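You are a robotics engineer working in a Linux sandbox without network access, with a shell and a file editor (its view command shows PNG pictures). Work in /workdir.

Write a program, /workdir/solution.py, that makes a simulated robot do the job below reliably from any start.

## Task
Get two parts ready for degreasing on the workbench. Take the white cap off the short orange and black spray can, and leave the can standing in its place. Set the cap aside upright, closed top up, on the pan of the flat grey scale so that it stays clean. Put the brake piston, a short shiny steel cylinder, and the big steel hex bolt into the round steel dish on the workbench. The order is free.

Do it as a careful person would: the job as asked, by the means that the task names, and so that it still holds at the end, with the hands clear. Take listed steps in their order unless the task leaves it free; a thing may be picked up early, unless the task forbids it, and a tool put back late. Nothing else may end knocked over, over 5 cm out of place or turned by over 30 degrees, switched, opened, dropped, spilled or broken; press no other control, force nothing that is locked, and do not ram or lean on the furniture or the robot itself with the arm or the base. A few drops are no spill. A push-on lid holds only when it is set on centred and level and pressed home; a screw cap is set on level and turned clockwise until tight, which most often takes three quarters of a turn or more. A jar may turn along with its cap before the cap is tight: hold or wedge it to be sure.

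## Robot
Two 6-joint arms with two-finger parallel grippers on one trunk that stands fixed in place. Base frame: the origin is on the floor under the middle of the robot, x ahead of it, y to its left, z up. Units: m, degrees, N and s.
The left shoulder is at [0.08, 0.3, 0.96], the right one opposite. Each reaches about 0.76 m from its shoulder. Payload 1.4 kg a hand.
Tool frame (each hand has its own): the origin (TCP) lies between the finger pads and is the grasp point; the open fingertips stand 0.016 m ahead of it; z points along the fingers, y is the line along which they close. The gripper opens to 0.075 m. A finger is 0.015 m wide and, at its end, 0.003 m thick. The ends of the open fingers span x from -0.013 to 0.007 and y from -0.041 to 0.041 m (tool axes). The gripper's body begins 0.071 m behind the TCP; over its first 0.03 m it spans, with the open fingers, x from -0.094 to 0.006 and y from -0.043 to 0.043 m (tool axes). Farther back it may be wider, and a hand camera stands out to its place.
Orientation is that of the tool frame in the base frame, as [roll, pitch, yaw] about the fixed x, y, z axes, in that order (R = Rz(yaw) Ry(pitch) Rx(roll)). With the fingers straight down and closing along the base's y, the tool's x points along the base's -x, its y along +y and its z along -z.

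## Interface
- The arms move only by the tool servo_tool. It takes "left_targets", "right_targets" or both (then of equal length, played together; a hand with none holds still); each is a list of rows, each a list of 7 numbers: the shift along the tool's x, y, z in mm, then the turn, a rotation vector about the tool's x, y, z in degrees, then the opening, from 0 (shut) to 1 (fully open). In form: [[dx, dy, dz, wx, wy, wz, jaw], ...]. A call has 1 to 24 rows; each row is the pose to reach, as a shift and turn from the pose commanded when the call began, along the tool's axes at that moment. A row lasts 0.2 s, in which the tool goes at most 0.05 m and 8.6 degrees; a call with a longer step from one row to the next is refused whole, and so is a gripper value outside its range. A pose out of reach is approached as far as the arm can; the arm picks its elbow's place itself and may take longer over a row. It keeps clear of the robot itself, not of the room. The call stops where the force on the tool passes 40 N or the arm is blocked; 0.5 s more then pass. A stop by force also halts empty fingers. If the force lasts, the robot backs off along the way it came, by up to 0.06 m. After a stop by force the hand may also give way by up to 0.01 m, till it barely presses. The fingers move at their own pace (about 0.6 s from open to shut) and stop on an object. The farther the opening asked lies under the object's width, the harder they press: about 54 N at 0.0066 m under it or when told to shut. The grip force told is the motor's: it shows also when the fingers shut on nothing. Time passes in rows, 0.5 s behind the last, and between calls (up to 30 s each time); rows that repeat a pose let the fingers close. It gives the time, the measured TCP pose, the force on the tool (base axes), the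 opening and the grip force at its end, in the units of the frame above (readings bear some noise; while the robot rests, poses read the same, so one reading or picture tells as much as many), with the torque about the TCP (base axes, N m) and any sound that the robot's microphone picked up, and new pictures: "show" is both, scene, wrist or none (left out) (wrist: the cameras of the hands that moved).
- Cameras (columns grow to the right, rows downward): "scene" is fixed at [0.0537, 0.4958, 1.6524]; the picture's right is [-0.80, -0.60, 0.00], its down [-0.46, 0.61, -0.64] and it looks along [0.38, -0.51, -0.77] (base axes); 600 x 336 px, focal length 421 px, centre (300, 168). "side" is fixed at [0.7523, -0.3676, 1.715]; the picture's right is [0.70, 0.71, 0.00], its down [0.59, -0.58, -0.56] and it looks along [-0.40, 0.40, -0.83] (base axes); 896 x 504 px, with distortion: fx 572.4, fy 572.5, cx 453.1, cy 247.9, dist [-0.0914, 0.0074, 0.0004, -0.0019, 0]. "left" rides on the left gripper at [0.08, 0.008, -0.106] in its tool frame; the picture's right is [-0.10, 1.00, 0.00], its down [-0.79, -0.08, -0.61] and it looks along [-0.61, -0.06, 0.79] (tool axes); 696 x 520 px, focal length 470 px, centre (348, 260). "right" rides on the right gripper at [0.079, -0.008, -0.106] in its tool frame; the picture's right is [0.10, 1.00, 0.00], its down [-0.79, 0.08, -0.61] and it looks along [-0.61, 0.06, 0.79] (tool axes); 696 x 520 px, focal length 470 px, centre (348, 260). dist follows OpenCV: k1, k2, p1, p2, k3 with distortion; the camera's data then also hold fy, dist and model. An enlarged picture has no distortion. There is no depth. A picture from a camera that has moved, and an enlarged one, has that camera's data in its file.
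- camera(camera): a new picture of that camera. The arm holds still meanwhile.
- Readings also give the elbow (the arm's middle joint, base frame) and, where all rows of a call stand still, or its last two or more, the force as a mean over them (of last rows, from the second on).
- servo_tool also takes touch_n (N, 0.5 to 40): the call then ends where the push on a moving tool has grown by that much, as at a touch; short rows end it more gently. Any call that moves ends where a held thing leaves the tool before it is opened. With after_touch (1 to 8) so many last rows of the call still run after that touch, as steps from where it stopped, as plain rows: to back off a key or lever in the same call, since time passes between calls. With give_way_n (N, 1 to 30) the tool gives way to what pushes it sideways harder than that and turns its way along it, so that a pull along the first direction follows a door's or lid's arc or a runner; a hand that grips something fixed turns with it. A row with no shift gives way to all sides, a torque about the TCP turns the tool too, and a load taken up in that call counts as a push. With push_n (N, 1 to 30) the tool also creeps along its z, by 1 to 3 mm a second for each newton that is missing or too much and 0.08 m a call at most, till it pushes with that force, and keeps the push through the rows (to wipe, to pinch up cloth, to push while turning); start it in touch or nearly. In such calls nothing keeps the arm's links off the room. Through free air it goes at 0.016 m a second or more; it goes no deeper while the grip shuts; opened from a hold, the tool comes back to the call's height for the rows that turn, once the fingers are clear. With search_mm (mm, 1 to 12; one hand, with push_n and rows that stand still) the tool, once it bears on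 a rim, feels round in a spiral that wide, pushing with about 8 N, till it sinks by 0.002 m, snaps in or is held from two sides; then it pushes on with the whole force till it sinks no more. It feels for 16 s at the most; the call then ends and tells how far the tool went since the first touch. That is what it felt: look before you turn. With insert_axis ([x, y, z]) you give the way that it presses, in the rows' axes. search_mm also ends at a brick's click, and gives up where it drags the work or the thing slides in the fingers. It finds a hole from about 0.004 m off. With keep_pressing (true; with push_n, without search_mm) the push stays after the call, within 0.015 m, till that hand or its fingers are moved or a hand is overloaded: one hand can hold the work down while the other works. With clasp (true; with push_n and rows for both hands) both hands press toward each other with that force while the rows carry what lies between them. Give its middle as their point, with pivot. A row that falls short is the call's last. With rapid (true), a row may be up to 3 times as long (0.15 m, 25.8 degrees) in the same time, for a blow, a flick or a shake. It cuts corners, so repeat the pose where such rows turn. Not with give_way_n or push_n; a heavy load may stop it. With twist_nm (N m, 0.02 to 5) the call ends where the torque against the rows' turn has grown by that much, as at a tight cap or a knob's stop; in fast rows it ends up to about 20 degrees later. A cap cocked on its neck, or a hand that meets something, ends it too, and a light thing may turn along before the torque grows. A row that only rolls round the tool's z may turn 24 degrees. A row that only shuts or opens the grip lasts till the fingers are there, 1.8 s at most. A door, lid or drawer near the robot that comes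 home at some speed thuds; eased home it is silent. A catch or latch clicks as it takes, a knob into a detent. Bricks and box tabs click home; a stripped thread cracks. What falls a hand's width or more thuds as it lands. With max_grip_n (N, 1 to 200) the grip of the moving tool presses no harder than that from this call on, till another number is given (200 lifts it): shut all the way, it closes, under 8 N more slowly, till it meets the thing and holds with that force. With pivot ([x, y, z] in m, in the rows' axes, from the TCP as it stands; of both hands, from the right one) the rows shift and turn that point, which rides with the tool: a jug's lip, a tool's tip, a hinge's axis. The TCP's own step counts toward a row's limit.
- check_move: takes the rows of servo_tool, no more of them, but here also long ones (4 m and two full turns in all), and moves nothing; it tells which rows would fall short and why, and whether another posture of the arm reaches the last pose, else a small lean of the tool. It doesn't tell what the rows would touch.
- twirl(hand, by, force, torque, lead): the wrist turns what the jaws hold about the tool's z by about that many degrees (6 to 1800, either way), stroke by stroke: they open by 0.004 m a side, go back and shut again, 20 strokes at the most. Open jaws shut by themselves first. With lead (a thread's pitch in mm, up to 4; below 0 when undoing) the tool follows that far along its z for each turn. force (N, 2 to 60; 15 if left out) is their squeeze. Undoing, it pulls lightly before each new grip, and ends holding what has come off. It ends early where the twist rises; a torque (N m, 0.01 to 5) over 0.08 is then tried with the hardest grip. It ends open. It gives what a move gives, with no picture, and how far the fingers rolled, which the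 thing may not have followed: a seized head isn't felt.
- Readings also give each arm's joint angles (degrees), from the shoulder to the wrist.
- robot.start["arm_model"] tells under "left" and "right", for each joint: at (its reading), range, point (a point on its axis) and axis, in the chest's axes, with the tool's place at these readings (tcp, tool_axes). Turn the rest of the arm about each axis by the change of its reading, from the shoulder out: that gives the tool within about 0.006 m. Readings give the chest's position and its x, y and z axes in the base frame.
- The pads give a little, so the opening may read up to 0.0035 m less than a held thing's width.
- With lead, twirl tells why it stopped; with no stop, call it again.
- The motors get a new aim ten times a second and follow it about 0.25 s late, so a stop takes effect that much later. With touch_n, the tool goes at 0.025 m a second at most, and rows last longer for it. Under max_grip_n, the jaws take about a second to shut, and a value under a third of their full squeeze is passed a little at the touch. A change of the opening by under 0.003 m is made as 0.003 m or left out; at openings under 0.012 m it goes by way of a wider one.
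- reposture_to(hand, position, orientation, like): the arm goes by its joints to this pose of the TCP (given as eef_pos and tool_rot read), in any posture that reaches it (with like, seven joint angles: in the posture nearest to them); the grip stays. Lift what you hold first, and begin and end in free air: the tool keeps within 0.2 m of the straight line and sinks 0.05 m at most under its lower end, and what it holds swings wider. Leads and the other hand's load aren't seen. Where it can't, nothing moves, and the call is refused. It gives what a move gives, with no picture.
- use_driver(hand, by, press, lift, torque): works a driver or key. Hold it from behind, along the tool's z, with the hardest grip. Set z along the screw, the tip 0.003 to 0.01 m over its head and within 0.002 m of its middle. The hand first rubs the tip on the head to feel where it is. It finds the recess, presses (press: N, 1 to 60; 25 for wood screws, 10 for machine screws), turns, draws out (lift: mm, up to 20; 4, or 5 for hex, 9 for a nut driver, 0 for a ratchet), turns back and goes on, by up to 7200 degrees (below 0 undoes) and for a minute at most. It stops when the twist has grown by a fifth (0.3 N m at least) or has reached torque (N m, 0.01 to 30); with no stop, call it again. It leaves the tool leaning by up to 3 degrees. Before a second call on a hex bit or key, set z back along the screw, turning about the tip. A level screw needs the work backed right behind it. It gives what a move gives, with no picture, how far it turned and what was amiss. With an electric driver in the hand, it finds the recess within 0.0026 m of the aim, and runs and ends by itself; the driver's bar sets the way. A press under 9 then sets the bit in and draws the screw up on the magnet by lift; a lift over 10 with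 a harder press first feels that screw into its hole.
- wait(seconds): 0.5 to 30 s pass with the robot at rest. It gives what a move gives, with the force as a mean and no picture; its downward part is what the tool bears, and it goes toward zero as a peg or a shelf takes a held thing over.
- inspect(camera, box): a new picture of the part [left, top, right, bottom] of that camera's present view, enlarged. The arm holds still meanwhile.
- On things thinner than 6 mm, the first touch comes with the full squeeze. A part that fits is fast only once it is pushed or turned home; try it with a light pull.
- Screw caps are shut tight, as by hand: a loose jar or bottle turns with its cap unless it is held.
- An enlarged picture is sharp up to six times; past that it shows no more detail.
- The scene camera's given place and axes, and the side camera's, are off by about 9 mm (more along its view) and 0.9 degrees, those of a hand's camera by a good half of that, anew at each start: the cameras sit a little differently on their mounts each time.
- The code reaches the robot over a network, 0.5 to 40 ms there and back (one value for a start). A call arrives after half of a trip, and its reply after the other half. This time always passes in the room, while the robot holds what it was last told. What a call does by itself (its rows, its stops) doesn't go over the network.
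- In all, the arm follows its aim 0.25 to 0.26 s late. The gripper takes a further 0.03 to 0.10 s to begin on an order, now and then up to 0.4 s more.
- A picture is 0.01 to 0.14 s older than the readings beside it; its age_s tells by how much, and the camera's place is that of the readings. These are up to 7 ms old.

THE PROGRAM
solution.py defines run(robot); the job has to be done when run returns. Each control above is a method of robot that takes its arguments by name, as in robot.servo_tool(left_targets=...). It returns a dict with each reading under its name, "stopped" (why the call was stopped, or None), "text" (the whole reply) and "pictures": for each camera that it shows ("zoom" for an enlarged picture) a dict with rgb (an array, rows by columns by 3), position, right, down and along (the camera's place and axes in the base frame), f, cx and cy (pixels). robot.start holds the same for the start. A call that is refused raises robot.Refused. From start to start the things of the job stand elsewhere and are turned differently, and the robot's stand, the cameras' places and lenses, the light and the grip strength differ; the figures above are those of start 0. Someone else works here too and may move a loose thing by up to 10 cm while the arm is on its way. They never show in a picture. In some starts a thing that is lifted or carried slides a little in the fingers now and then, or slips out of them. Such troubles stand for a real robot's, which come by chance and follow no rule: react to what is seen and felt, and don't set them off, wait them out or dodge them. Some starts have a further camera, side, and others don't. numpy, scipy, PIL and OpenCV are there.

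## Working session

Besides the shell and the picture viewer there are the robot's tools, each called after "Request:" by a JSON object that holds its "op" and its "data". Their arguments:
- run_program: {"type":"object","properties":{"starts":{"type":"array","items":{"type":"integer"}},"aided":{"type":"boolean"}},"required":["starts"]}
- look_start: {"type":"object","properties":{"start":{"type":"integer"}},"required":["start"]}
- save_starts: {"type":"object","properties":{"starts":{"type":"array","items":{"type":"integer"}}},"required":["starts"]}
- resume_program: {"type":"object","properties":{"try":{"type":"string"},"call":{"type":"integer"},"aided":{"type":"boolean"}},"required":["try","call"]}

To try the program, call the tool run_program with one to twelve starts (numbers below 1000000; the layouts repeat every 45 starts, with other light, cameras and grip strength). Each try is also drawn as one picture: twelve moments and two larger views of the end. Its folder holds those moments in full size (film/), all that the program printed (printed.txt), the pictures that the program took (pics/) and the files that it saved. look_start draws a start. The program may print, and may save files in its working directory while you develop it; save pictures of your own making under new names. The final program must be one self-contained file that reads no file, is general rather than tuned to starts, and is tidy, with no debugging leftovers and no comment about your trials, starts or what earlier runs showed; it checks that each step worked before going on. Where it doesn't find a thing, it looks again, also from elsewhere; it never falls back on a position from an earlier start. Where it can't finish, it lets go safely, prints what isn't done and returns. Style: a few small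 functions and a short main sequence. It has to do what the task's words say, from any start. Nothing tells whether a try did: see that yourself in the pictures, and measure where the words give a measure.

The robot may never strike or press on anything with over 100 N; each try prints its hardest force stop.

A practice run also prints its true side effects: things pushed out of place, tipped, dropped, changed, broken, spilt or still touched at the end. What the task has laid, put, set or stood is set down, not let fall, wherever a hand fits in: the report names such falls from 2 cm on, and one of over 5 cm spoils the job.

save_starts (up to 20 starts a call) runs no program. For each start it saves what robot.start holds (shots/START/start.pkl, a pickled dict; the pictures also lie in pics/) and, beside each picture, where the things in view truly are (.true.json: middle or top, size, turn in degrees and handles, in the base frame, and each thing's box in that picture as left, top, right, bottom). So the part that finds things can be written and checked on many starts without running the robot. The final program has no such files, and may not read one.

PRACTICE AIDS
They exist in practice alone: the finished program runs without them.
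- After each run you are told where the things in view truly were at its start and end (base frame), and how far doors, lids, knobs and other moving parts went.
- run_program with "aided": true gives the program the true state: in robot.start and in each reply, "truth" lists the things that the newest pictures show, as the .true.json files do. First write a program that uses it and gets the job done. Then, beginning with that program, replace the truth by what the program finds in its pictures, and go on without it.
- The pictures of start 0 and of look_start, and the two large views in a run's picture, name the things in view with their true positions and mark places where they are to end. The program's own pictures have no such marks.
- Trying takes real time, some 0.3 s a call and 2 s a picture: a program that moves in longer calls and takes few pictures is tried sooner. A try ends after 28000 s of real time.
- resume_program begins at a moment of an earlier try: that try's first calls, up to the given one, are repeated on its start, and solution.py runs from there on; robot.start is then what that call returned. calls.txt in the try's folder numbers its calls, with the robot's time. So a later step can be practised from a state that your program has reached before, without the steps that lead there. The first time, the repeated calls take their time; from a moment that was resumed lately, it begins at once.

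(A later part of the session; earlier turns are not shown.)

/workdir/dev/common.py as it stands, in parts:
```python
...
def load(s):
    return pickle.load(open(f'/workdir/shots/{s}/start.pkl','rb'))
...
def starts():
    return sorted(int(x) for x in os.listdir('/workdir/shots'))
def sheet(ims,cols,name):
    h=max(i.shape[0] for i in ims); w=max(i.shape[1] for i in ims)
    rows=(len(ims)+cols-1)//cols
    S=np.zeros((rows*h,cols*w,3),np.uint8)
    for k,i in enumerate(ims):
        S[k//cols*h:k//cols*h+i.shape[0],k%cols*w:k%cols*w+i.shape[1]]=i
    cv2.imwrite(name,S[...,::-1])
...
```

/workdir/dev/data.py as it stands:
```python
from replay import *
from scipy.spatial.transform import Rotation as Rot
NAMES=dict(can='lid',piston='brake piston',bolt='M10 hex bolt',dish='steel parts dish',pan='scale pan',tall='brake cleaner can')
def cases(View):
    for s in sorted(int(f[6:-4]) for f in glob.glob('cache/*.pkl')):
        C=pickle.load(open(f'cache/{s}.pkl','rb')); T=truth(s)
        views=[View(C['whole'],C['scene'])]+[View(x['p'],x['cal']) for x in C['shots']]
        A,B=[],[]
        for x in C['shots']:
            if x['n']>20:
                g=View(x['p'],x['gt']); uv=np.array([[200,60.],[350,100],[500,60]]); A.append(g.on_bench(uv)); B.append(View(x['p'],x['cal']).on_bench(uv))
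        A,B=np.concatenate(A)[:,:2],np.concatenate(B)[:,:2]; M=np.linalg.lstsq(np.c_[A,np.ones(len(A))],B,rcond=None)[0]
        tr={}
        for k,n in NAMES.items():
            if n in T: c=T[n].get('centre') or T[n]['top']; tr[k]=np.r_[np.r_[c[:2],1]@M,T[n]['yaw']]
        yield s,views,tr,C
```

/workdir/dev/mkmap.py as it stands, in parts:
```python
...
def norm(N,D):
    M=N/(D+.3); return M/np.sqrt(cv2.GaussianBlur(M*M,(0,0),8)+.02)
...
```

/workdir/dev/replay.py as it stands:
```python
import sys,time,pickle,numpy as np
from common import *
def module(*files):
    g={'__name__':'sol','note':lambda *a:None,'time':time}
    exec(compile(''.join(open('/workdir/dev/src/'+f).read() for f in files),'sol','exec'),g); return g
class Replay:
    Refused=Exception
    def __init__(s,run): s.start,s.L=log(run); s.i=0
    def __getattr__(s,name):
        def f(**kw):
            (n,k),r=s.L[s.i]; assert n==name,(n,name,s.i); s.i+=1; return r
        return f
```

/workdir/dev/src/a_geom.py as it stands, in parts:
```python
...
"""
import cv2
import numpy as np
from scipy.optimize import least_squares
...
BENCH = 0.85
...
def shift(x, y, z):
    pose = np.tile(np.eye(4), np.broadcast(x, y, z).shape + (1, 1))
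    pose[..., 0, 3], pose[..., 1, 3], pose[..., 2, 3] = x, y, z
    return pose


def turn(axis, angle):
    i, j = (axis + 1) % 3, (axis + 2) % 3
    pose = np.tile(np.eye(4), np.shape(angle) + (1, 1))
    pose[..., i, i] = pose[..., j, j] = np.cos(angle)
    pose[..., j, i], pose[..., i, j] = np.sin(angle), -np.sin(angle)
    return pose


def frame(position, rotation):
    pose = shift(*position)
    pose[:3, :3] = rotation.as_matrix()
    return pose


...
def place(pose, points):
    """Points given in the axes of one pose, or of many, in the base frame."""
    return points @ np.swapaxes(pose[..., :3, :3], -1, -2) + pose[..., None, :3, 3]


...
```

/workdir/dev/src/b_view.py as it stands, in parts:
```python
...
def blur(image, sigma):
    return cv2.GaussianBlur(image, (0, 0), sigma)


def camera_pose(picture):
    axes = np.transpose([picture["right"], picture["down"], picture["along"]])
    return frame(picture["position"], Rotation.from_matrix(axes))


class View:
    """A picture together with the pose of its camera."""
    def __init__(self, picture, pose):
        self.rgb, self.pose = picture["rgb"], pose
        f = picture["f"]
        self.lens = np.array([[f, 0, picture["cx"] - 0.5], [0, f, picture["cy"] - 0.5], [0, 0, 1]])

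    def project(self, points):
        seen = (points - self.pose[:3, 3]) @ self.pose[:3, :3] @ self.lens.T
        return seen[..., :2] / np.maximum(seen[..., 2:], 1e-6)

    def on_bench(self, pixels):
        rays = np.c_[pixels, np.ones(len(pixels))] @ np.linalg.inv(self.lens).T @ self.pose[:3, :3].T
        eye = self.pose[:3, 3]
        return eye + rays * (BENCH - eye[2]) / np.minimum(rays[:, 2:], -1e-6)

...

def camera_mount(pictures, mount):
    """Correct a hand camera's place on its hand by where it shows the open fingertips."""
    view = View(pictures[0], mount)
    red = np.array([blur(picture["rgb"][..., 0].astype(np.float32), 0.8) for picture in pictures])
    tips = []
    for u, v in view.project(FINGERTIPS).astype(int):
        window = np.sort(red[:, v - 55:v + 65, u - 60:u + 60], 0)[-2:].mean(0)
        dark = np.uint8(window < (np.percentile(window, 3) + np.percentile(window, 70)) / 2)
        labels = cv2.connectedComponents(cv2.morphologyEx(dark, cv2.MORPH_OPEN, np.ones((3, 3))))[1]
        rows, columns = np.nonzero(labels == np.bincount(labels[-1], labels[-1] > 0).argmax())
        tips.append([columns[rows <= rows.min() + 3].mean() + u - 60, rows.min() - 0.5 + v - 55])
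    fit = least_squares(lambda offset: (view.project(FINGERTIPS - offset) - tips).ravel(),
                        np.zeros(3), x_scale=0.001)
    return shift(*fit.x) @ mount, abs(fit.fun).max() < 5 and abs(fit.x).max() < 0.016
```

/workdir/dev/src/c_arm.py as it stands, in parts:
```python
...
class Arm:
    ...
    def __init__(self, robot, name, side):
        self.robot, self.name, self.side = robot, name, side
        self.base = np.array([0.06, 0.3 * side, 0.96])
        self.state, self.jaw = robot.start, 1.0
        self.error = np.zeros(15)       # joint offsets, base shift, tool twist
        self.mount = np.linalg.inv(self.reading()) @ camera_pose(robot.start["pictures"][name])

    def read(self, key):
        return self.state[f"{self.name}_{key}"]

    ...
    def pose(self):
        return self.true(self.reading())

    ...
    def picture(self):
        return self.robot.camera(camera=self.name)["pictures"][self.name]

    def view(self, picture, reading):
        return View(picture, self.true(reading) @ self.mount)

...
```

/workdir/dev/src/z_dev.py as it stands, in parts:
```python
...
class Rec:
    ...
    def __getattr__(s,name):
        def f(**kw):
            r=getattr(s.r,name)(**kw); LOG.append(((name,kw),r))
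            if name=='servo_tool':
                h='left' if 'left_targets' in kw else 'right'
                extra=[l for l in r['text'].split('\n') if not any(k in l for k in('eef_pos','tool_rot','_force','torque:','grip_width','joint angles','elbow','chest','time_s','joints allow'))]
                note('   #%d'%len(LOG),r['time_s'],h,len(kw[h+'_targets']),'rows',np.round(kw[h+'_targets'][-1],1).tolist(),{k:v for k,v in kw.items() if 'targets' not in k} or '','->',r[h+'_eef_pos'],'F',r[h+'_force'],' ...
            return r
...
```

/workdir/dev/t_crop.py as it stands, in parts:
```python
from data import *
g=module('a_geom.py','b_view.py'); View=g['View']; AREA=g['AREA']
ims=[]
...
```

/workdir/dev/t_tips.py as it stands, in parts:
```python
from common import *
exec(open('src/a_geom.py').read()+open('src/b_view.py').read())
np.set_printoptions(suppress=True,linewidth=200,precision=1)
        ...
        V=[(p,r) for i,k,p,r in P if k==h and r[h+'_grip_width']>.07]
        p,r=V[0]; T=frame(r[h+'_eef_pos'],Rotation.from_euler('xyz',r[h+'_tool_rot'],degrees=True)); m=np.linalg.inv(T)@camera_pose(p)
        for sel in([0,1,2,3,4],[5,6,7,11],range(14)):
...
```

View /workdir/dev/a.png

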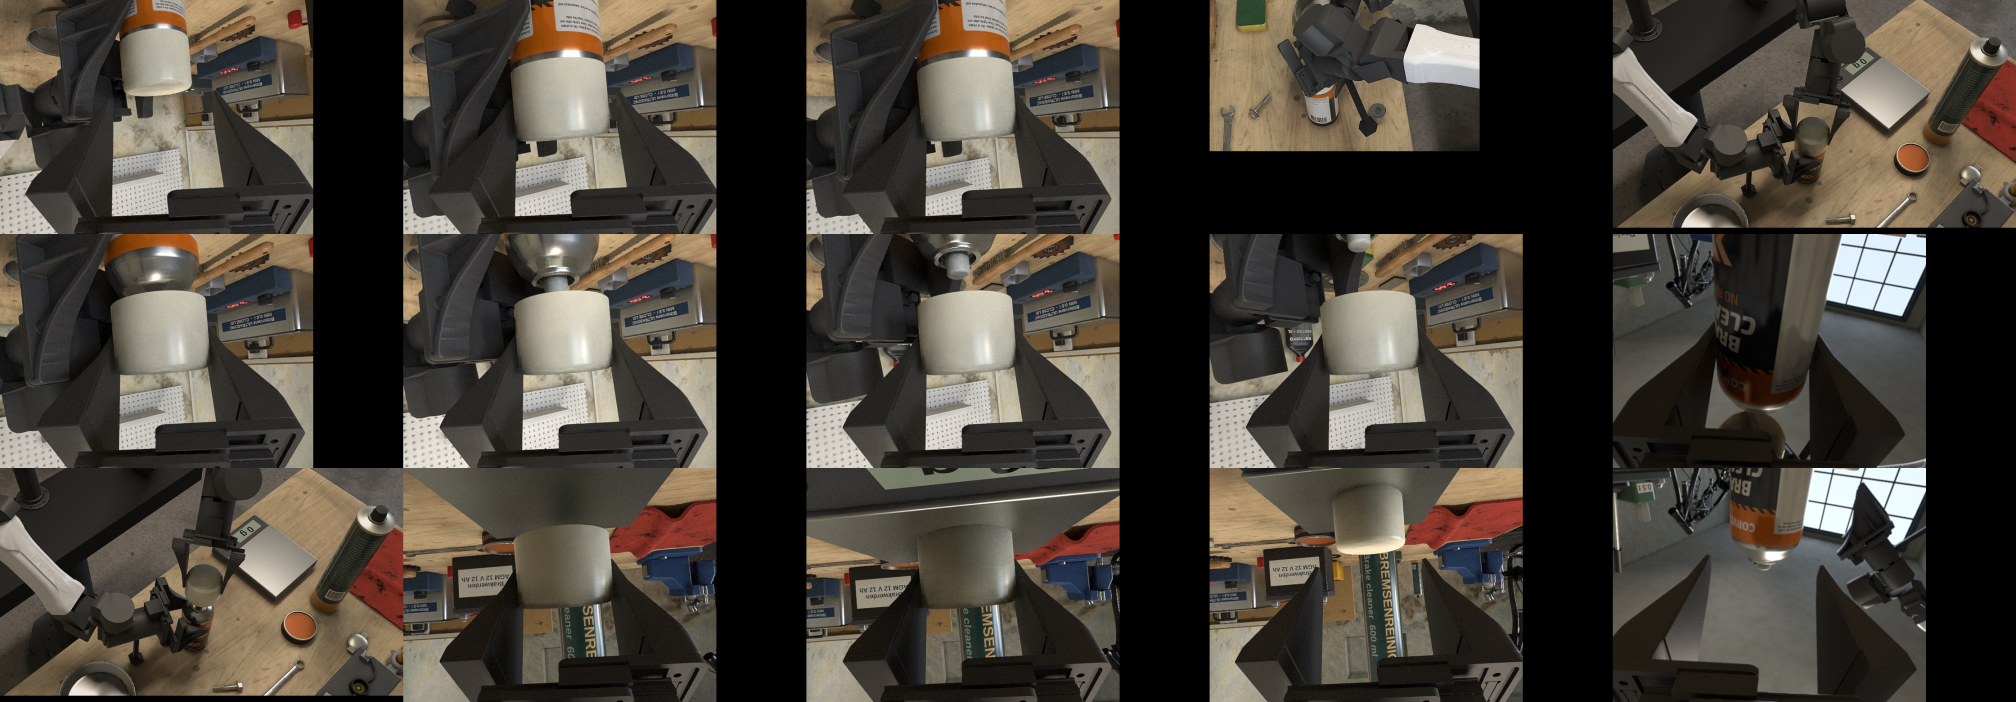

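```bash
cd /workdir/dev; python - <<'EOF'
s=open('src/b_view.py').read()
s=s[:s.index('def camera_mount')].rstrip()+'\n'
s=s.replace('''        self.lens = np.array([[f, 0, picture["cx"] - 0.5], [0, f, picture["cy"] - 0.5], [0, 0, 1]])
''','''        self.lens = np.array([[f, 0, picture["cx"] - 0.5], [0, f, picture["cy"] - 0.5], [0, 0, 1]])
        self.free = np.ones(self.rgb.shape[:2], np.uint8)
        self.free[[0, -1]] = self.free[:, [0, -1]] = 0
''')
s=s.replace('''    def on_bench(self''','''    def pixels(self, seen):
        """Row and column indices for projected points; outside ones fall on the border."""
        height, width = self.free.shape
        return np.clip(seen[..., 1] + 0.5, 0, height - 1).astype(int), np.clip(seen[..., 0] + 0.5, 0, width - 1).astype(int)

    def hide(self, balls):
        """Leave out what is covered by the balls (x, y, z, radius)."""
        depths = (balls[:, :3] - self.pose[:3, 3]) @ self.pose[:3, 2]
        for centre, depth, radius in zip(self.project(balls[:, :3]), depths, balls[:, 3]):
            if depth > 1.5 * radius:
                cv2.circle(self.free, tuple(centre.astype(int)), int(radius * self.lens[0, 0] / depth), 0, -1)

    @cached_property
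    def edges(self):
        """Soft and sharp edge directions, as complex numbers of twice the angle."""
        light = np.log(self.rgb + np.float32(0.1 * self.rgb.mean() + 2))
        fields = []
        for sigma, faint in ((1.3, 0.012), (0.8, 0.04)):
            smooth = blur(light, sigma)
            gx, gy = (cv2.Sobel(smooth, -1, dx, 1 - dx, scale=1 / 8) for dx in (1, 0))
            xx, xy, yy = (blur((a * b).mean(2), sigma) for a, b in ((gx, gx), (gx, gy), (gy, gy)))
            fields.append((yy - xx - 2j * xy) / (xx + yy + faint ** 2))
        return fields

    def on_bench(self''')
open('src/b_view2.py','w').write(s)
s=open('src/a_geom.py').read()
if 'cached_property' not in s: open('src/a_geom.py','w').write(s.replace('import cv2\n','from functools import cached_property\n\nimport cv2\n',1))
EOF
cat > src/d_find.py <<'EOF'


# ---------------------------------------------------------------- shapes

def arc(along, radius, count, span=150):
    """Points and tangents on a ring about the axis, centred on the side that faces the camera."""
    angle = np.radians(span) * ((np.arange(count) + 0.5) / count - 0.5)
    sin, cos = np.sin(angle), np.cos(angle)
    return np.c_[radius * sin, -radius * cos, np.full(count, along), cos, sin, 0 * sin]


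def line(start, end, count):
    points = np.linspace(start, end, count)
    return np.c_[points, np.tile(np.subtract(end, start) / np.linalg.norm(np.subtract(end, start)), (count, 1))]


def flanks(start, end, radius, count):
    return np.r_[line([radius, 0, start], [radius, 0, end], count), line([-radius, 0, start], [-radius, 0, end], count)]


def rectangle(left, right, half, z, count):
    corners = np.array([[left, -half, z], [right, -half, z], [right, half, z], [left, half, z]])
    return np.concatenate([line(0.9 * a + 0.1 * b, 0.1 * a + 0.9 * b, count) for a, b in zip(corners, np.roll(corners, 1, 0))])


class Shape:
    def __init__(self, kind, outline, height=0.0, turns=(0,), **colours):
        self.kind, self.outline, self.height, self.turns = kind, np.concatenate(outline), height, np.radians(turns)
        self.colours = colours

    def frames(self, spots, eye):
        """The shape's axes at spots (x, y, z, yaw); round shapes turn their -y side to the eye."""
        frames = shift(*spots[:, :3].T) @ shift(0, 0, self.height) @ turn(2, spots[:, 3])
        if self.kind != "box":
            axis = frames[:, :3, 0 if self.kind == "lying" else 2].copy()
            side = np.cross(frames[:, :3, 3] - eye, axis)
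            side /= np.linalg.norm(side, axis=1, keepdims=True)
            frames[:, :3, :3] = np.stack([side, np.cross(axis, side), axis], -1)
        return frames


def edge_fit(view, frames, outline, field):
    """How well each outline point lies along an edge, and whether it is in sight."""
    to_picture = np.float32(view.lens @ (np.linalg.inv(view.pose) @ frames)[:, :3])
    points = to_picture @ np.float32(np.c_[outline[:, :3], np.ones(len(outline))].T)
    tangents = to_picture[..., :3] @ np.float32(outline[:, 3:].T)
    seen = points[:, :2] / np.maximum(points[:, 2:], 1e-3)
    run = tangents[:, :2] - seen * tangents[:, 2:]
    run = run[:, 0] - 1j * run[:, 1]
    where = view.pixels(np.moveaxis(seen, 1, -1))
    return (field[where] * run ** 2).real / (abs(run) ** 2 + 1e-9), view.free[where]


SHAPES = {
    "piston": Shape("upright", [arc(0.03, 0.0167, 24, 360), flanks(0.008, 0.026, 0.017, 3), arc(0, 0.017, 4, 120)]),
    "bolt": Shape("lying", [flanks(-0.012, 0.026, 0.005, 7), arc(0.03, 0.005, 4), arc(-0.021, 0.012, 10, 300)], 0.007, range(0, 360, 15)),
    "dish": Shape("upright", [arc(0.042, 0.074, 40, 360)]),
    "can": Shape("upright", [arc(0.174, 0.032, 16, 360), flanks(0.01, 0.165, 0.033, 10), arc(0.13, 0.033, 8), arc(0, 0.033, 6)]),
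    "tall": Shape("upright", [flanks(0.01, 0.26, 0.033, 16), arc(0.27, 0.033, 8), arc(0, 0.033, 6)]),
    "pan": Shape("box", [rectangle(-0.072, 0.072, 0.075, 0.033, 6), rectangle(-0.125, 0.075, 0.08, 0.029, 6)]),
}
EOF
cat > t_fit.py <<'EOF'
from data import *
g=module('a_geom.py','b_view2.py','d_find.py'); globals().update({k:v for k,v in g.items() if not k.startswith('__')})
ims=[]
for s,views,tr,C in cases(View):
    if s not in(2,7,8,13): continue
    for k,hi in(('piston',8),('bolt',13),('dish',11),('can',7),('tall',0),('pan',6)):
      for i in (0,hi):
        v=views[i]; sh=SHAPES[k]; spot=np.array([[*tr[k][:2],BENCH,np.radians(tr[k][2]) if k=='bolt' else 0]])
        F=sh.frames(spot,v.pose[:3,3]); uv=v.project(place(F,sh.outline[:,:3]))[0]; e,vis=edge_fit(v,F,sh.outline,v.edges[0])
        c=(uv.max(0)+uv.min(0))/2; f=250/(np.ptp(uv,axis=0).max()*1.25); M=np.array([[f,0,125-f*c[0]],[0,f,125-f*c[1]]])
        im=cv2.warpAffine(v.rgb,M,(250,250),flags=cv2.INTER_CUBIC)
        for p,q in zip(uv@M[:,:2].T+M[:,2],e[0]): cv2.circle(im,tuple(np.rint(p).astype(int)),1,(0,255,0) if q>.4 else (255,0,0),-1)
        cv2.putText(im,'%.2f'%e.mean(),(3,15),0,.5,(255,255,0)); ims.append(im)
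sheet(ims,8,'a.png')
EOF
python t_fit.py
```

```text
(no output)
```

View /workdir/dev/a.png

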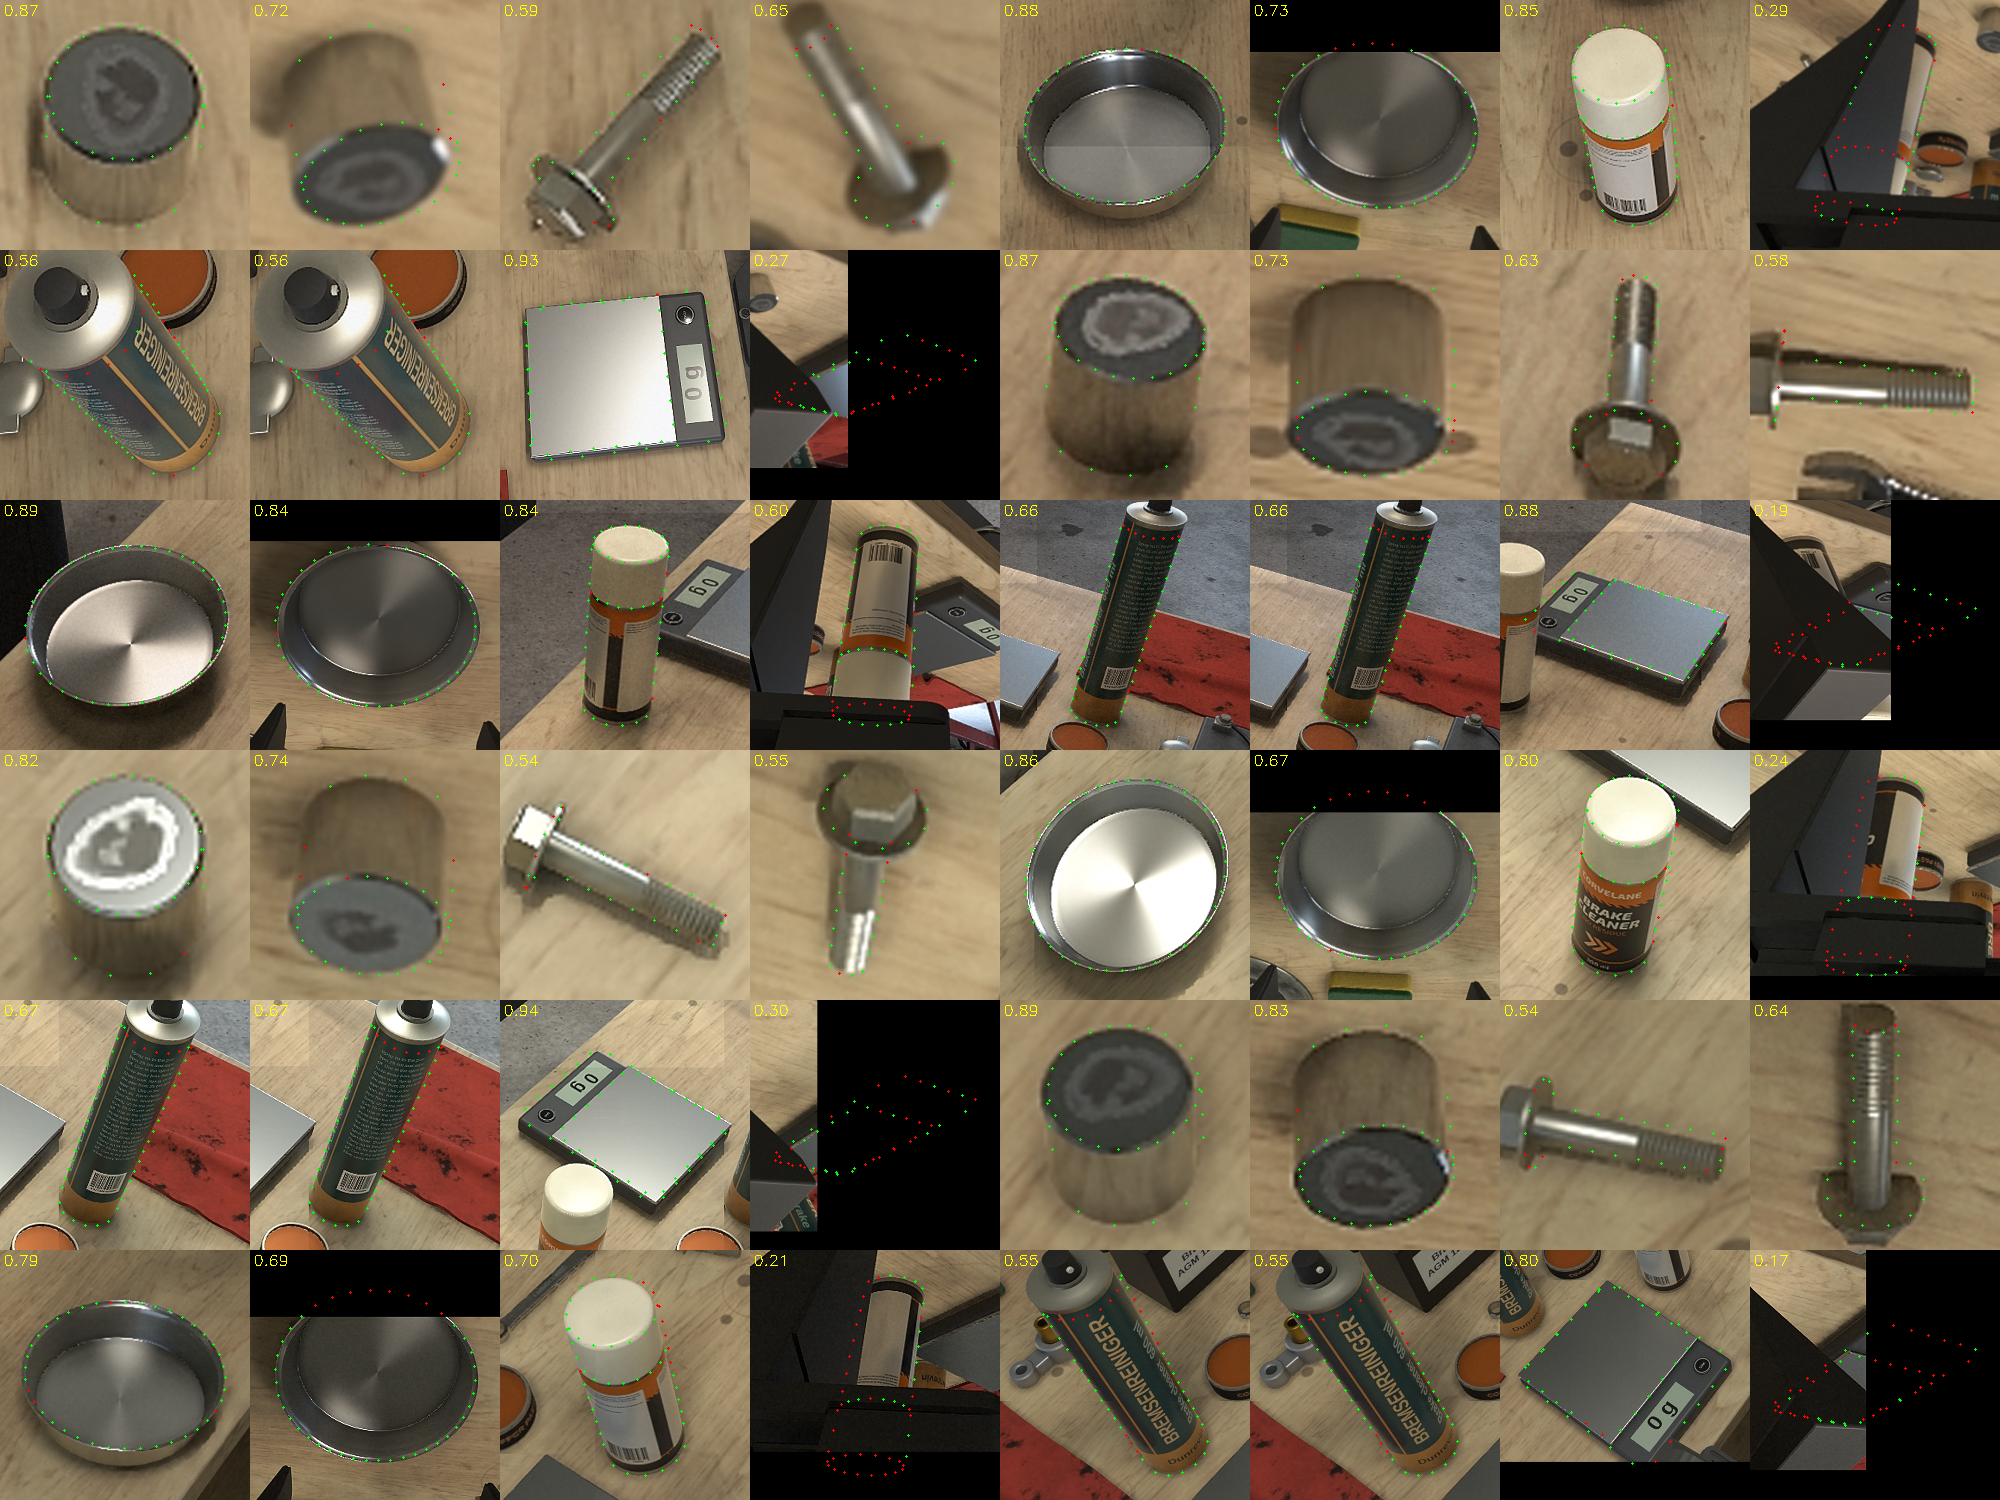

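```bash
cd /workdir/dev; cat > t_fing.py <<'EOF'
from data import *
g=module('a_geom.py','b_view2.py','d_find.py'); globals().update({k:v for k,v in g.items() if not k.startswith('__')})
C=pickle.load(open('cache/10.pkl','rb')); ims=[]
for h in('left','right'):
    S=[x for x in C['shots'] if x['h']==h]; m=S[0]['mount']
    top=np.sort([x['p']['rgb'] for x in S],0)[-3:].mean(0); v=View({**S[0]['p'],'rgb':np.uint8(top)},m)
    G=np.log(top.mean(2)+10).astype(np.float32); G=blur(G,.8); im=np.uint8(top)
    for sg in(-1,1):
        u0,v0=v.project(np.array([[.007,sg*.0388,.015]]))[0]; print(h,sg,u0,v0)
        for dv in(3,6,12,20,35,50,70,90,110):
            r=int(v0+dv); row=G[r]; d=np.gradient(row)
            lo,hi=(int(u0-15-1.3*dv),int(u0+22)) if sg<0 else (int(u0-22),int(u0+15+1.3*dv))
            a,b=lo+np.argmin(d[lo:hi]),lo+np.argmax(d[lo:hi]); inner,outer=(b,a) if sg<0 else (a,b)
            ray=lambda u:np.linalg.inv(v.lens)@[u,r,1]@m[:3,:3].T
            ri,ro=ray(inner),ray(outer); pi=m[:3,3]+ri*(sg*.0375-m[1,3])/ri[1]; po=m[:3,3]+ro*(.007-m[0,3])/ro[0]
            print('  ',dv,(pi*1000).round(1),(po*1000).round(1)); im[r,a]=im[r,b]=(255,0,0)
    ims.append(cv2.resize(im[140:380,90:620],None,fx=3,fy=3,interpolation=0))
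sheet(ims,1,'a.png')
EOF
python t_fing.py
```

```text
left -1 201.3686326284896 217.652289758999
   3 [  5.9 -37.5  15.3] [  7.  -39.8  13.9]
   6 [  4.8 -37.5  15.3] [  7.  -40.3  12.4]
   12 [  2.7 -37.5  15.3] [  7.  -40.7   9.4]
   20 [ -0.4 -37.5  15.5] [  7.  -41.3   5.5]
   35 [ -5.6 -37.5  14.8] [  7.  -42.7  -1.2]
   50 [ -8.6 -37.5  11.2] [  7.  -43.7  -7.4]
   70 [-12.5 -37.5   6.4] [  7.  -45.8 -14.9]
   90 [-17.  -37.5   2.4] [  7.  -48.7 -21.6]
   110 [-20.2 -37.5  -2.9] [  7.  -51.3 -27.7]
left 1 470.31133011687643 195.31995305541622
   3 [ 5.2 37.5 16.9] [ 7.  40.  13.3]
   6 [ 4.3 37.5 16.6] [ 7.  40.5 11.6]
   12 [ 1.8 37.5 17.4] [ 7.  40.8  8.4]
   20 [-0.6 37.5 16.7] [ 7.  41.7  4.2]
   35 [-5.1 37.5 15.5] [ 7. 43. -3.]
   50 [-8.8 37.5 12.9] [ 7.  44.2 -9.5]
   70 [-12.1  37.5   7.5] [  7.   47.  -17.6]
   90 [-16.3  37.5   3.3] [  7.   50.2 -24.8]
   110 [-19.4  37.5  -1.8] [  7.   53.1 -31.3]
right -1 208.5532140005869 193.85127040700834
   3 [  6.1 -37.5  15.6] [  7.  -40.   13.6]
   6 [  6.5 -37.5  13.3] [  7.  -40.1  12. ]
   12 [  6.1 -37.5  10.7] [  7.  -40.7   8.7]
   20 [  6.4 -37.5   6.2] [  7.  -41.5   4.6]
   35 [  7.1 -37.5  -2. ] [  7.  -43.   -2.6]
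   50 [  8.3 -37.5 -10. ] [  7.  -44.2  -9.2]
   70 [  9.2 -37.5 -18.8] [  7.  -47.  -17.2]
   90 [ 10.4 -37.5 -26.9] [  7.  -49.9 -24.4]
   110 [ 11.  -37.5 -33.6] [  7.  -52.7 -30.9]
right 1 480.11454179829644 217.13602745400397
   3 [ 5.5 37.5 15.5] [ 7.  39.9 13.7]
   6 [ 4.5 37.5 15.6] [ 7.  40.2 12.1]
   12 [ 2.8 37.5 14.9] [ 7.  40.9  9.2]
   20 [-0.4 37.5 15.3] [ 7.  41.3  5.4]
   35 [-5.  37.5 13.9] [ 7.  42.3 -1.3]
   50 [-8.5 37.5 11. ] [ 7.  43.4 -7.5]
   70 [-12.3  37.5   6.1] [  7.   45.2 -14.9]
   90 [-16.7  37.5   2.1] [  7.   48.  -21.6]
   110 [-20.3  37.5  -2.6] [  7.   50.4 -27.7]
```

View /workdir/dev/a.png

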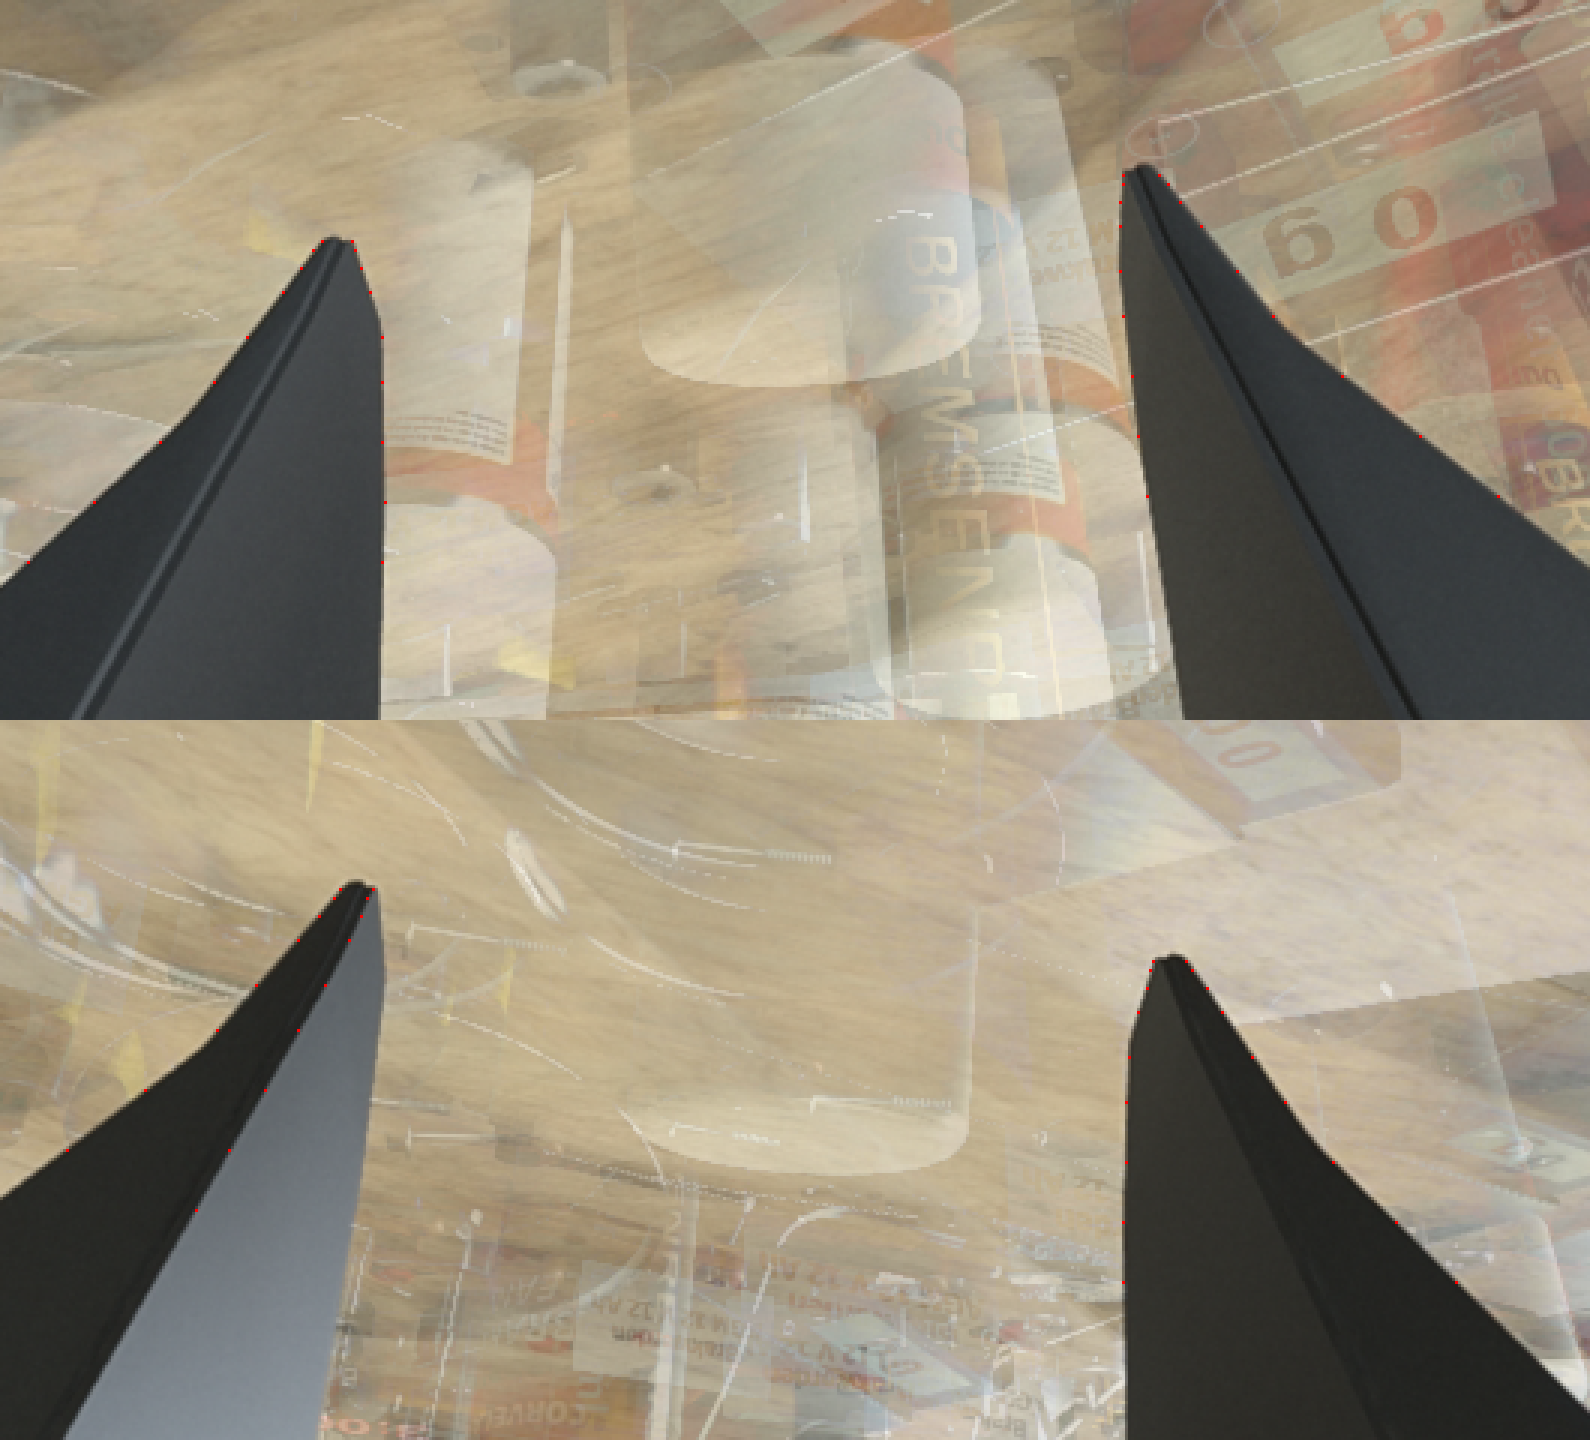

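```bash
cd /workdir/dev; python - <<'EOF'
s=open('src/b_view2.py').read()
a=s.index('    @cached_property'); b=s.index('    def on_bench')
s=s[:a]+'''    @cached_property
    def edges(self):
        """Broad and sharp edge directions, as complex numbers of twice the angle."""
        light = np.log(self.rgb + np.float32(0.1 * self.rgb.mean() + 2))
        fields = []
        for sigma, faint, rivals in ((1.3, 0.012, 1), (0.9, 0.02, 7)):
            gx, gy = (cv2.Sobel(blur(light, sigma), -1, dx, 1 - dx, scale=1 / 8) for dx in (1, 0))
            xx, xy, yy = (blur((a * b).mean(2), sigma) for a, b in ((gx, gx), (gx, gy), (gy, gy)))
            fields.append((yy - xx - 2j * xy) / (cv2.dilate(xx + yy, np.ones((rivals, rivals))) + faint ** 2))
        return fields

'''+s[b:]
open('src/b_view2.py','w').write(s)
EOF
cat > t_mount.py <<'EOF'
from data import *
g=module('a_geom.py','b_view2.py','d_find.py'); globals().update({k:v for k,v in g.items() if not k.startswith('__')})
def finger(s): return [line([.005,s*.0375,.0155],[-.004,s*.0375,.0155],4),line([-.006,s*.0375,.014],[-.019,s*.0375,-.0013],5),line([.007,s*.0402,.0125],[.007,s*.0435,-.0075],6),line([.007,s*.045,-.012],[.007,s*.0505,-.027],3),line([.0065,s*.038,.0155],[.0065,s*.0393,.0155],2)]
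F=Shape('box',finger(-1)+finger(1))
def grid(*axes): return np.stack(np.meshgrid(*axes,indexing='ij'),-1).reshape(-1,len(axes))
def mount(rgb,p,m):
    v=View({**p,'rgb':rgb},m); sp=np.zeros(4)
    for k,(step,n) in enumerate(((.0012,12),(.0004,4),(.00015,3))):
        a=np.arange(-n,n+1)*step; S=sp+grid(a,a,a,[0]); e=edge_fit(v,F.frames(S,0),F.outline,v.edges[min(k,1)])[0].mean(1); sp=S[e.argmax()]
    return -sp[:3]*1000,e.max()
R={'left':[],'right':[]}; one={}
for s in starts():
    d=load(s)
    for h in R:
        rd=frame(d[h+'_eef_pos'],Rot.from_euler('xyz',d[h+'_tool_rot'],degrees=True)); p=d['pictures'][h]
        o,e=mount(p['rgb'],p,np.linalg.inv(rd)@camera_pose(p)); R[h].append([*o,e]); one[s,h]=o,e,np.linalg.inv(rd)@camera_pose(p)
for h in R:
    a=np.array(R[h]); ok=a[:,3]>.55; print(h,ok.sum(),a[ok].mean(0).round(2),a[ok].std(0).round(2),abs(a[ok]).max(0).round(1),np.sort(a[:,3]).round(2)[:12])
for f in sorted(glob.glob('cache/*.pkl')):
    C=pickle.load(open(f,'rb')); s=int(f[6:-4])
    for h in R:
        S=[x for x in C['shots'] if x['h']==h][:5]; m=one[s,h][2]
        o,e=mount(np.mean([x['p']['rgb'] for x in S],0).astype(np.float32),S[0]['p'],m)
        print(s,h,o.round(1),'%.2f'%e,'single',(one[s,h][0]-o).round(1),'%.2f'%one[s,h][1],'old',((S[0]['mount']-m)[:3,3]*1000-o).round(1))
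EOF
time python t_mount.py
```

```text
left 50 [-0.48 -0.09  1.59  0.7 ] [4.09 2.99 4.37 0.06] [ 9.8  7.8 10.6  0.8] [0.58 0.59 0.6  0.6  0.61 0.62 0.63 0.63 0.63 0.64 0.64 0.64]
right 45 [-0.07  0.42  0.85  0.72] [4.41 3.08 5.27 0.08] [11.4  9.  13.1  0.8] [0.41 0.5  0.52 0.54 0.55 0.55 0.57 0.58 0.58 0.58 0.6  0.61]
10 left [-2.9  4.2  5.5] 0.81 single [0. 0. 0.] 0.76 old [ 0.  -0.1  0.5]
10 right [-3.4  1.3  5.9] 0.72 single [-0.2  0.   0. ] 0.70 old [-0.3  0.1  0.6]
13 left [-2.8  0.6  6. ] 0.81 single [ 0.1  0.1 -0.2] 0.68 old [-0.  -0.2  0.4]
13 right [-0.9 -3.6  2.4] 0.81 single [-0.1  0.2  0.6] 0.52 old [0.2 0.3 0.9]
14 left [ 0.2 -0.4  1.6] 0.79 single [0. 0. 0.] 0.77 old [-0.1 -0.1  0.7]
14 right [-8.6 -0.5  4.8] 0.84 single [ 0.1 -0.  -0.4] 0.67 old [0.  0.2 0.3]
17 left [-0.4 -1.   6. ] 0.80 single [-0.   0.1 -0.5] 0.67 old [-0.2 -0.4  0.6]
17 right [-0.4  1.8 10.6] 0.77 single [-0.2  0.  -0.2] 0.72 old [-0.1  0.1  0.5]
18 left [-0.6 -2.   0.5] 0.75 single [ 0.1  0.  -0.2] 0.60 old [-0.1 -0.   0.4]
18 right [-2.6 -9.  -0.7] 0.83 single [ 0.   0.1 -0.4] 0.55 old [-0.2  0.2  0.5]
2 left [  9.6  -1.8 -10.4] 0.79 single [ 0.2  0.1 -0.2] 0.59 old [-0.1 -0.3  0.4]
2 right [ 1.4  3.4 -1.3] 0.81 single [ 0.1  0.  -0.6] 0.80 old [0.1 0.1 0.3]
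20 left [ 5.8  4.4 -4.1] 0.83 single [ 0.   0.  -0.2] 0.66 old [ 0.1 -0.2  0.4]
20 right [-2.8 -0.6  2.4] 0.84 single [0. 0. 0.] 0.82 old [-0.   0.3  1. ]
21 left [-2.6 -3.8 -1.2] 0.73 single [ 0.   0.  -0.1] 0.72 old [-0.2  0.   0.9]
21 right [-0.   2.6 -2.7] 0.84 single [0. 0. 0.] 0.80 old [-0.   0.1  0.6]
23 left [-0.4 -2.1  2.5] 0.76 single [ 0.   0.1 -0.1] 0.73 old [-0.1 -0.2  0.5]
23 right [-6.8 -1.8  9.6] 0.79 single [ 0.1 -0.   0. ] 0.57 old [0.1 0.2 0.4]
29 left [-3.6 -3.4  5.3] 0.68 single [ 0.3 -0.  -0.6] 0.60 old [-0.1  0.2 -0.1]
29 right [-0.7 -1.7  0.8] 0.65 single [-0.  0.  0.] 0.71 old [-0.1  0.4  1.3]
5 left [-0.8 -4.   2.3] 0.75 single [-0.3  0.   0.1] 0.70 old [-0.1 -0.4  0.5]
5 right [2.6 2.1 1.9] 0.83 single [ 0.   0.  -0.4] 0.58 old [-0.   0.1  0.1]
6 left [-1.4  2.1 -6.4] 0.77 single [ 0.  0. -0.] 0.75 old [-0.  -0.4  0.6]
6 right [ 1.8  6.  -3. ] 0.80 single [0. 0. 0.] 0.83 old [-0.   0.1  0.4]
7 left [1.2 1.  7.3] 0.78 single [0. 0. 0.] 0.74 old [ 0.  -0.2  0.7]
7 right [ 0.9 -4.9  0.1] 0.81 single [-0.3  0.1  0.6] 0.54 old [-0.1  0.2  0.5]
8 left [1.8 5.6 5.2] 0.76 single [-0.1  0.  -0.3] 0.74 old [ 0.   0.1 -0.2]
8 right [ 1.  -0.6 -1.5] 0.83 single [ 0. -0. -0.] 0.83 old [-0.1  0.2  0.5]
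real	0m14.161s
user	0m12.287s
sys	0m1.923s
```

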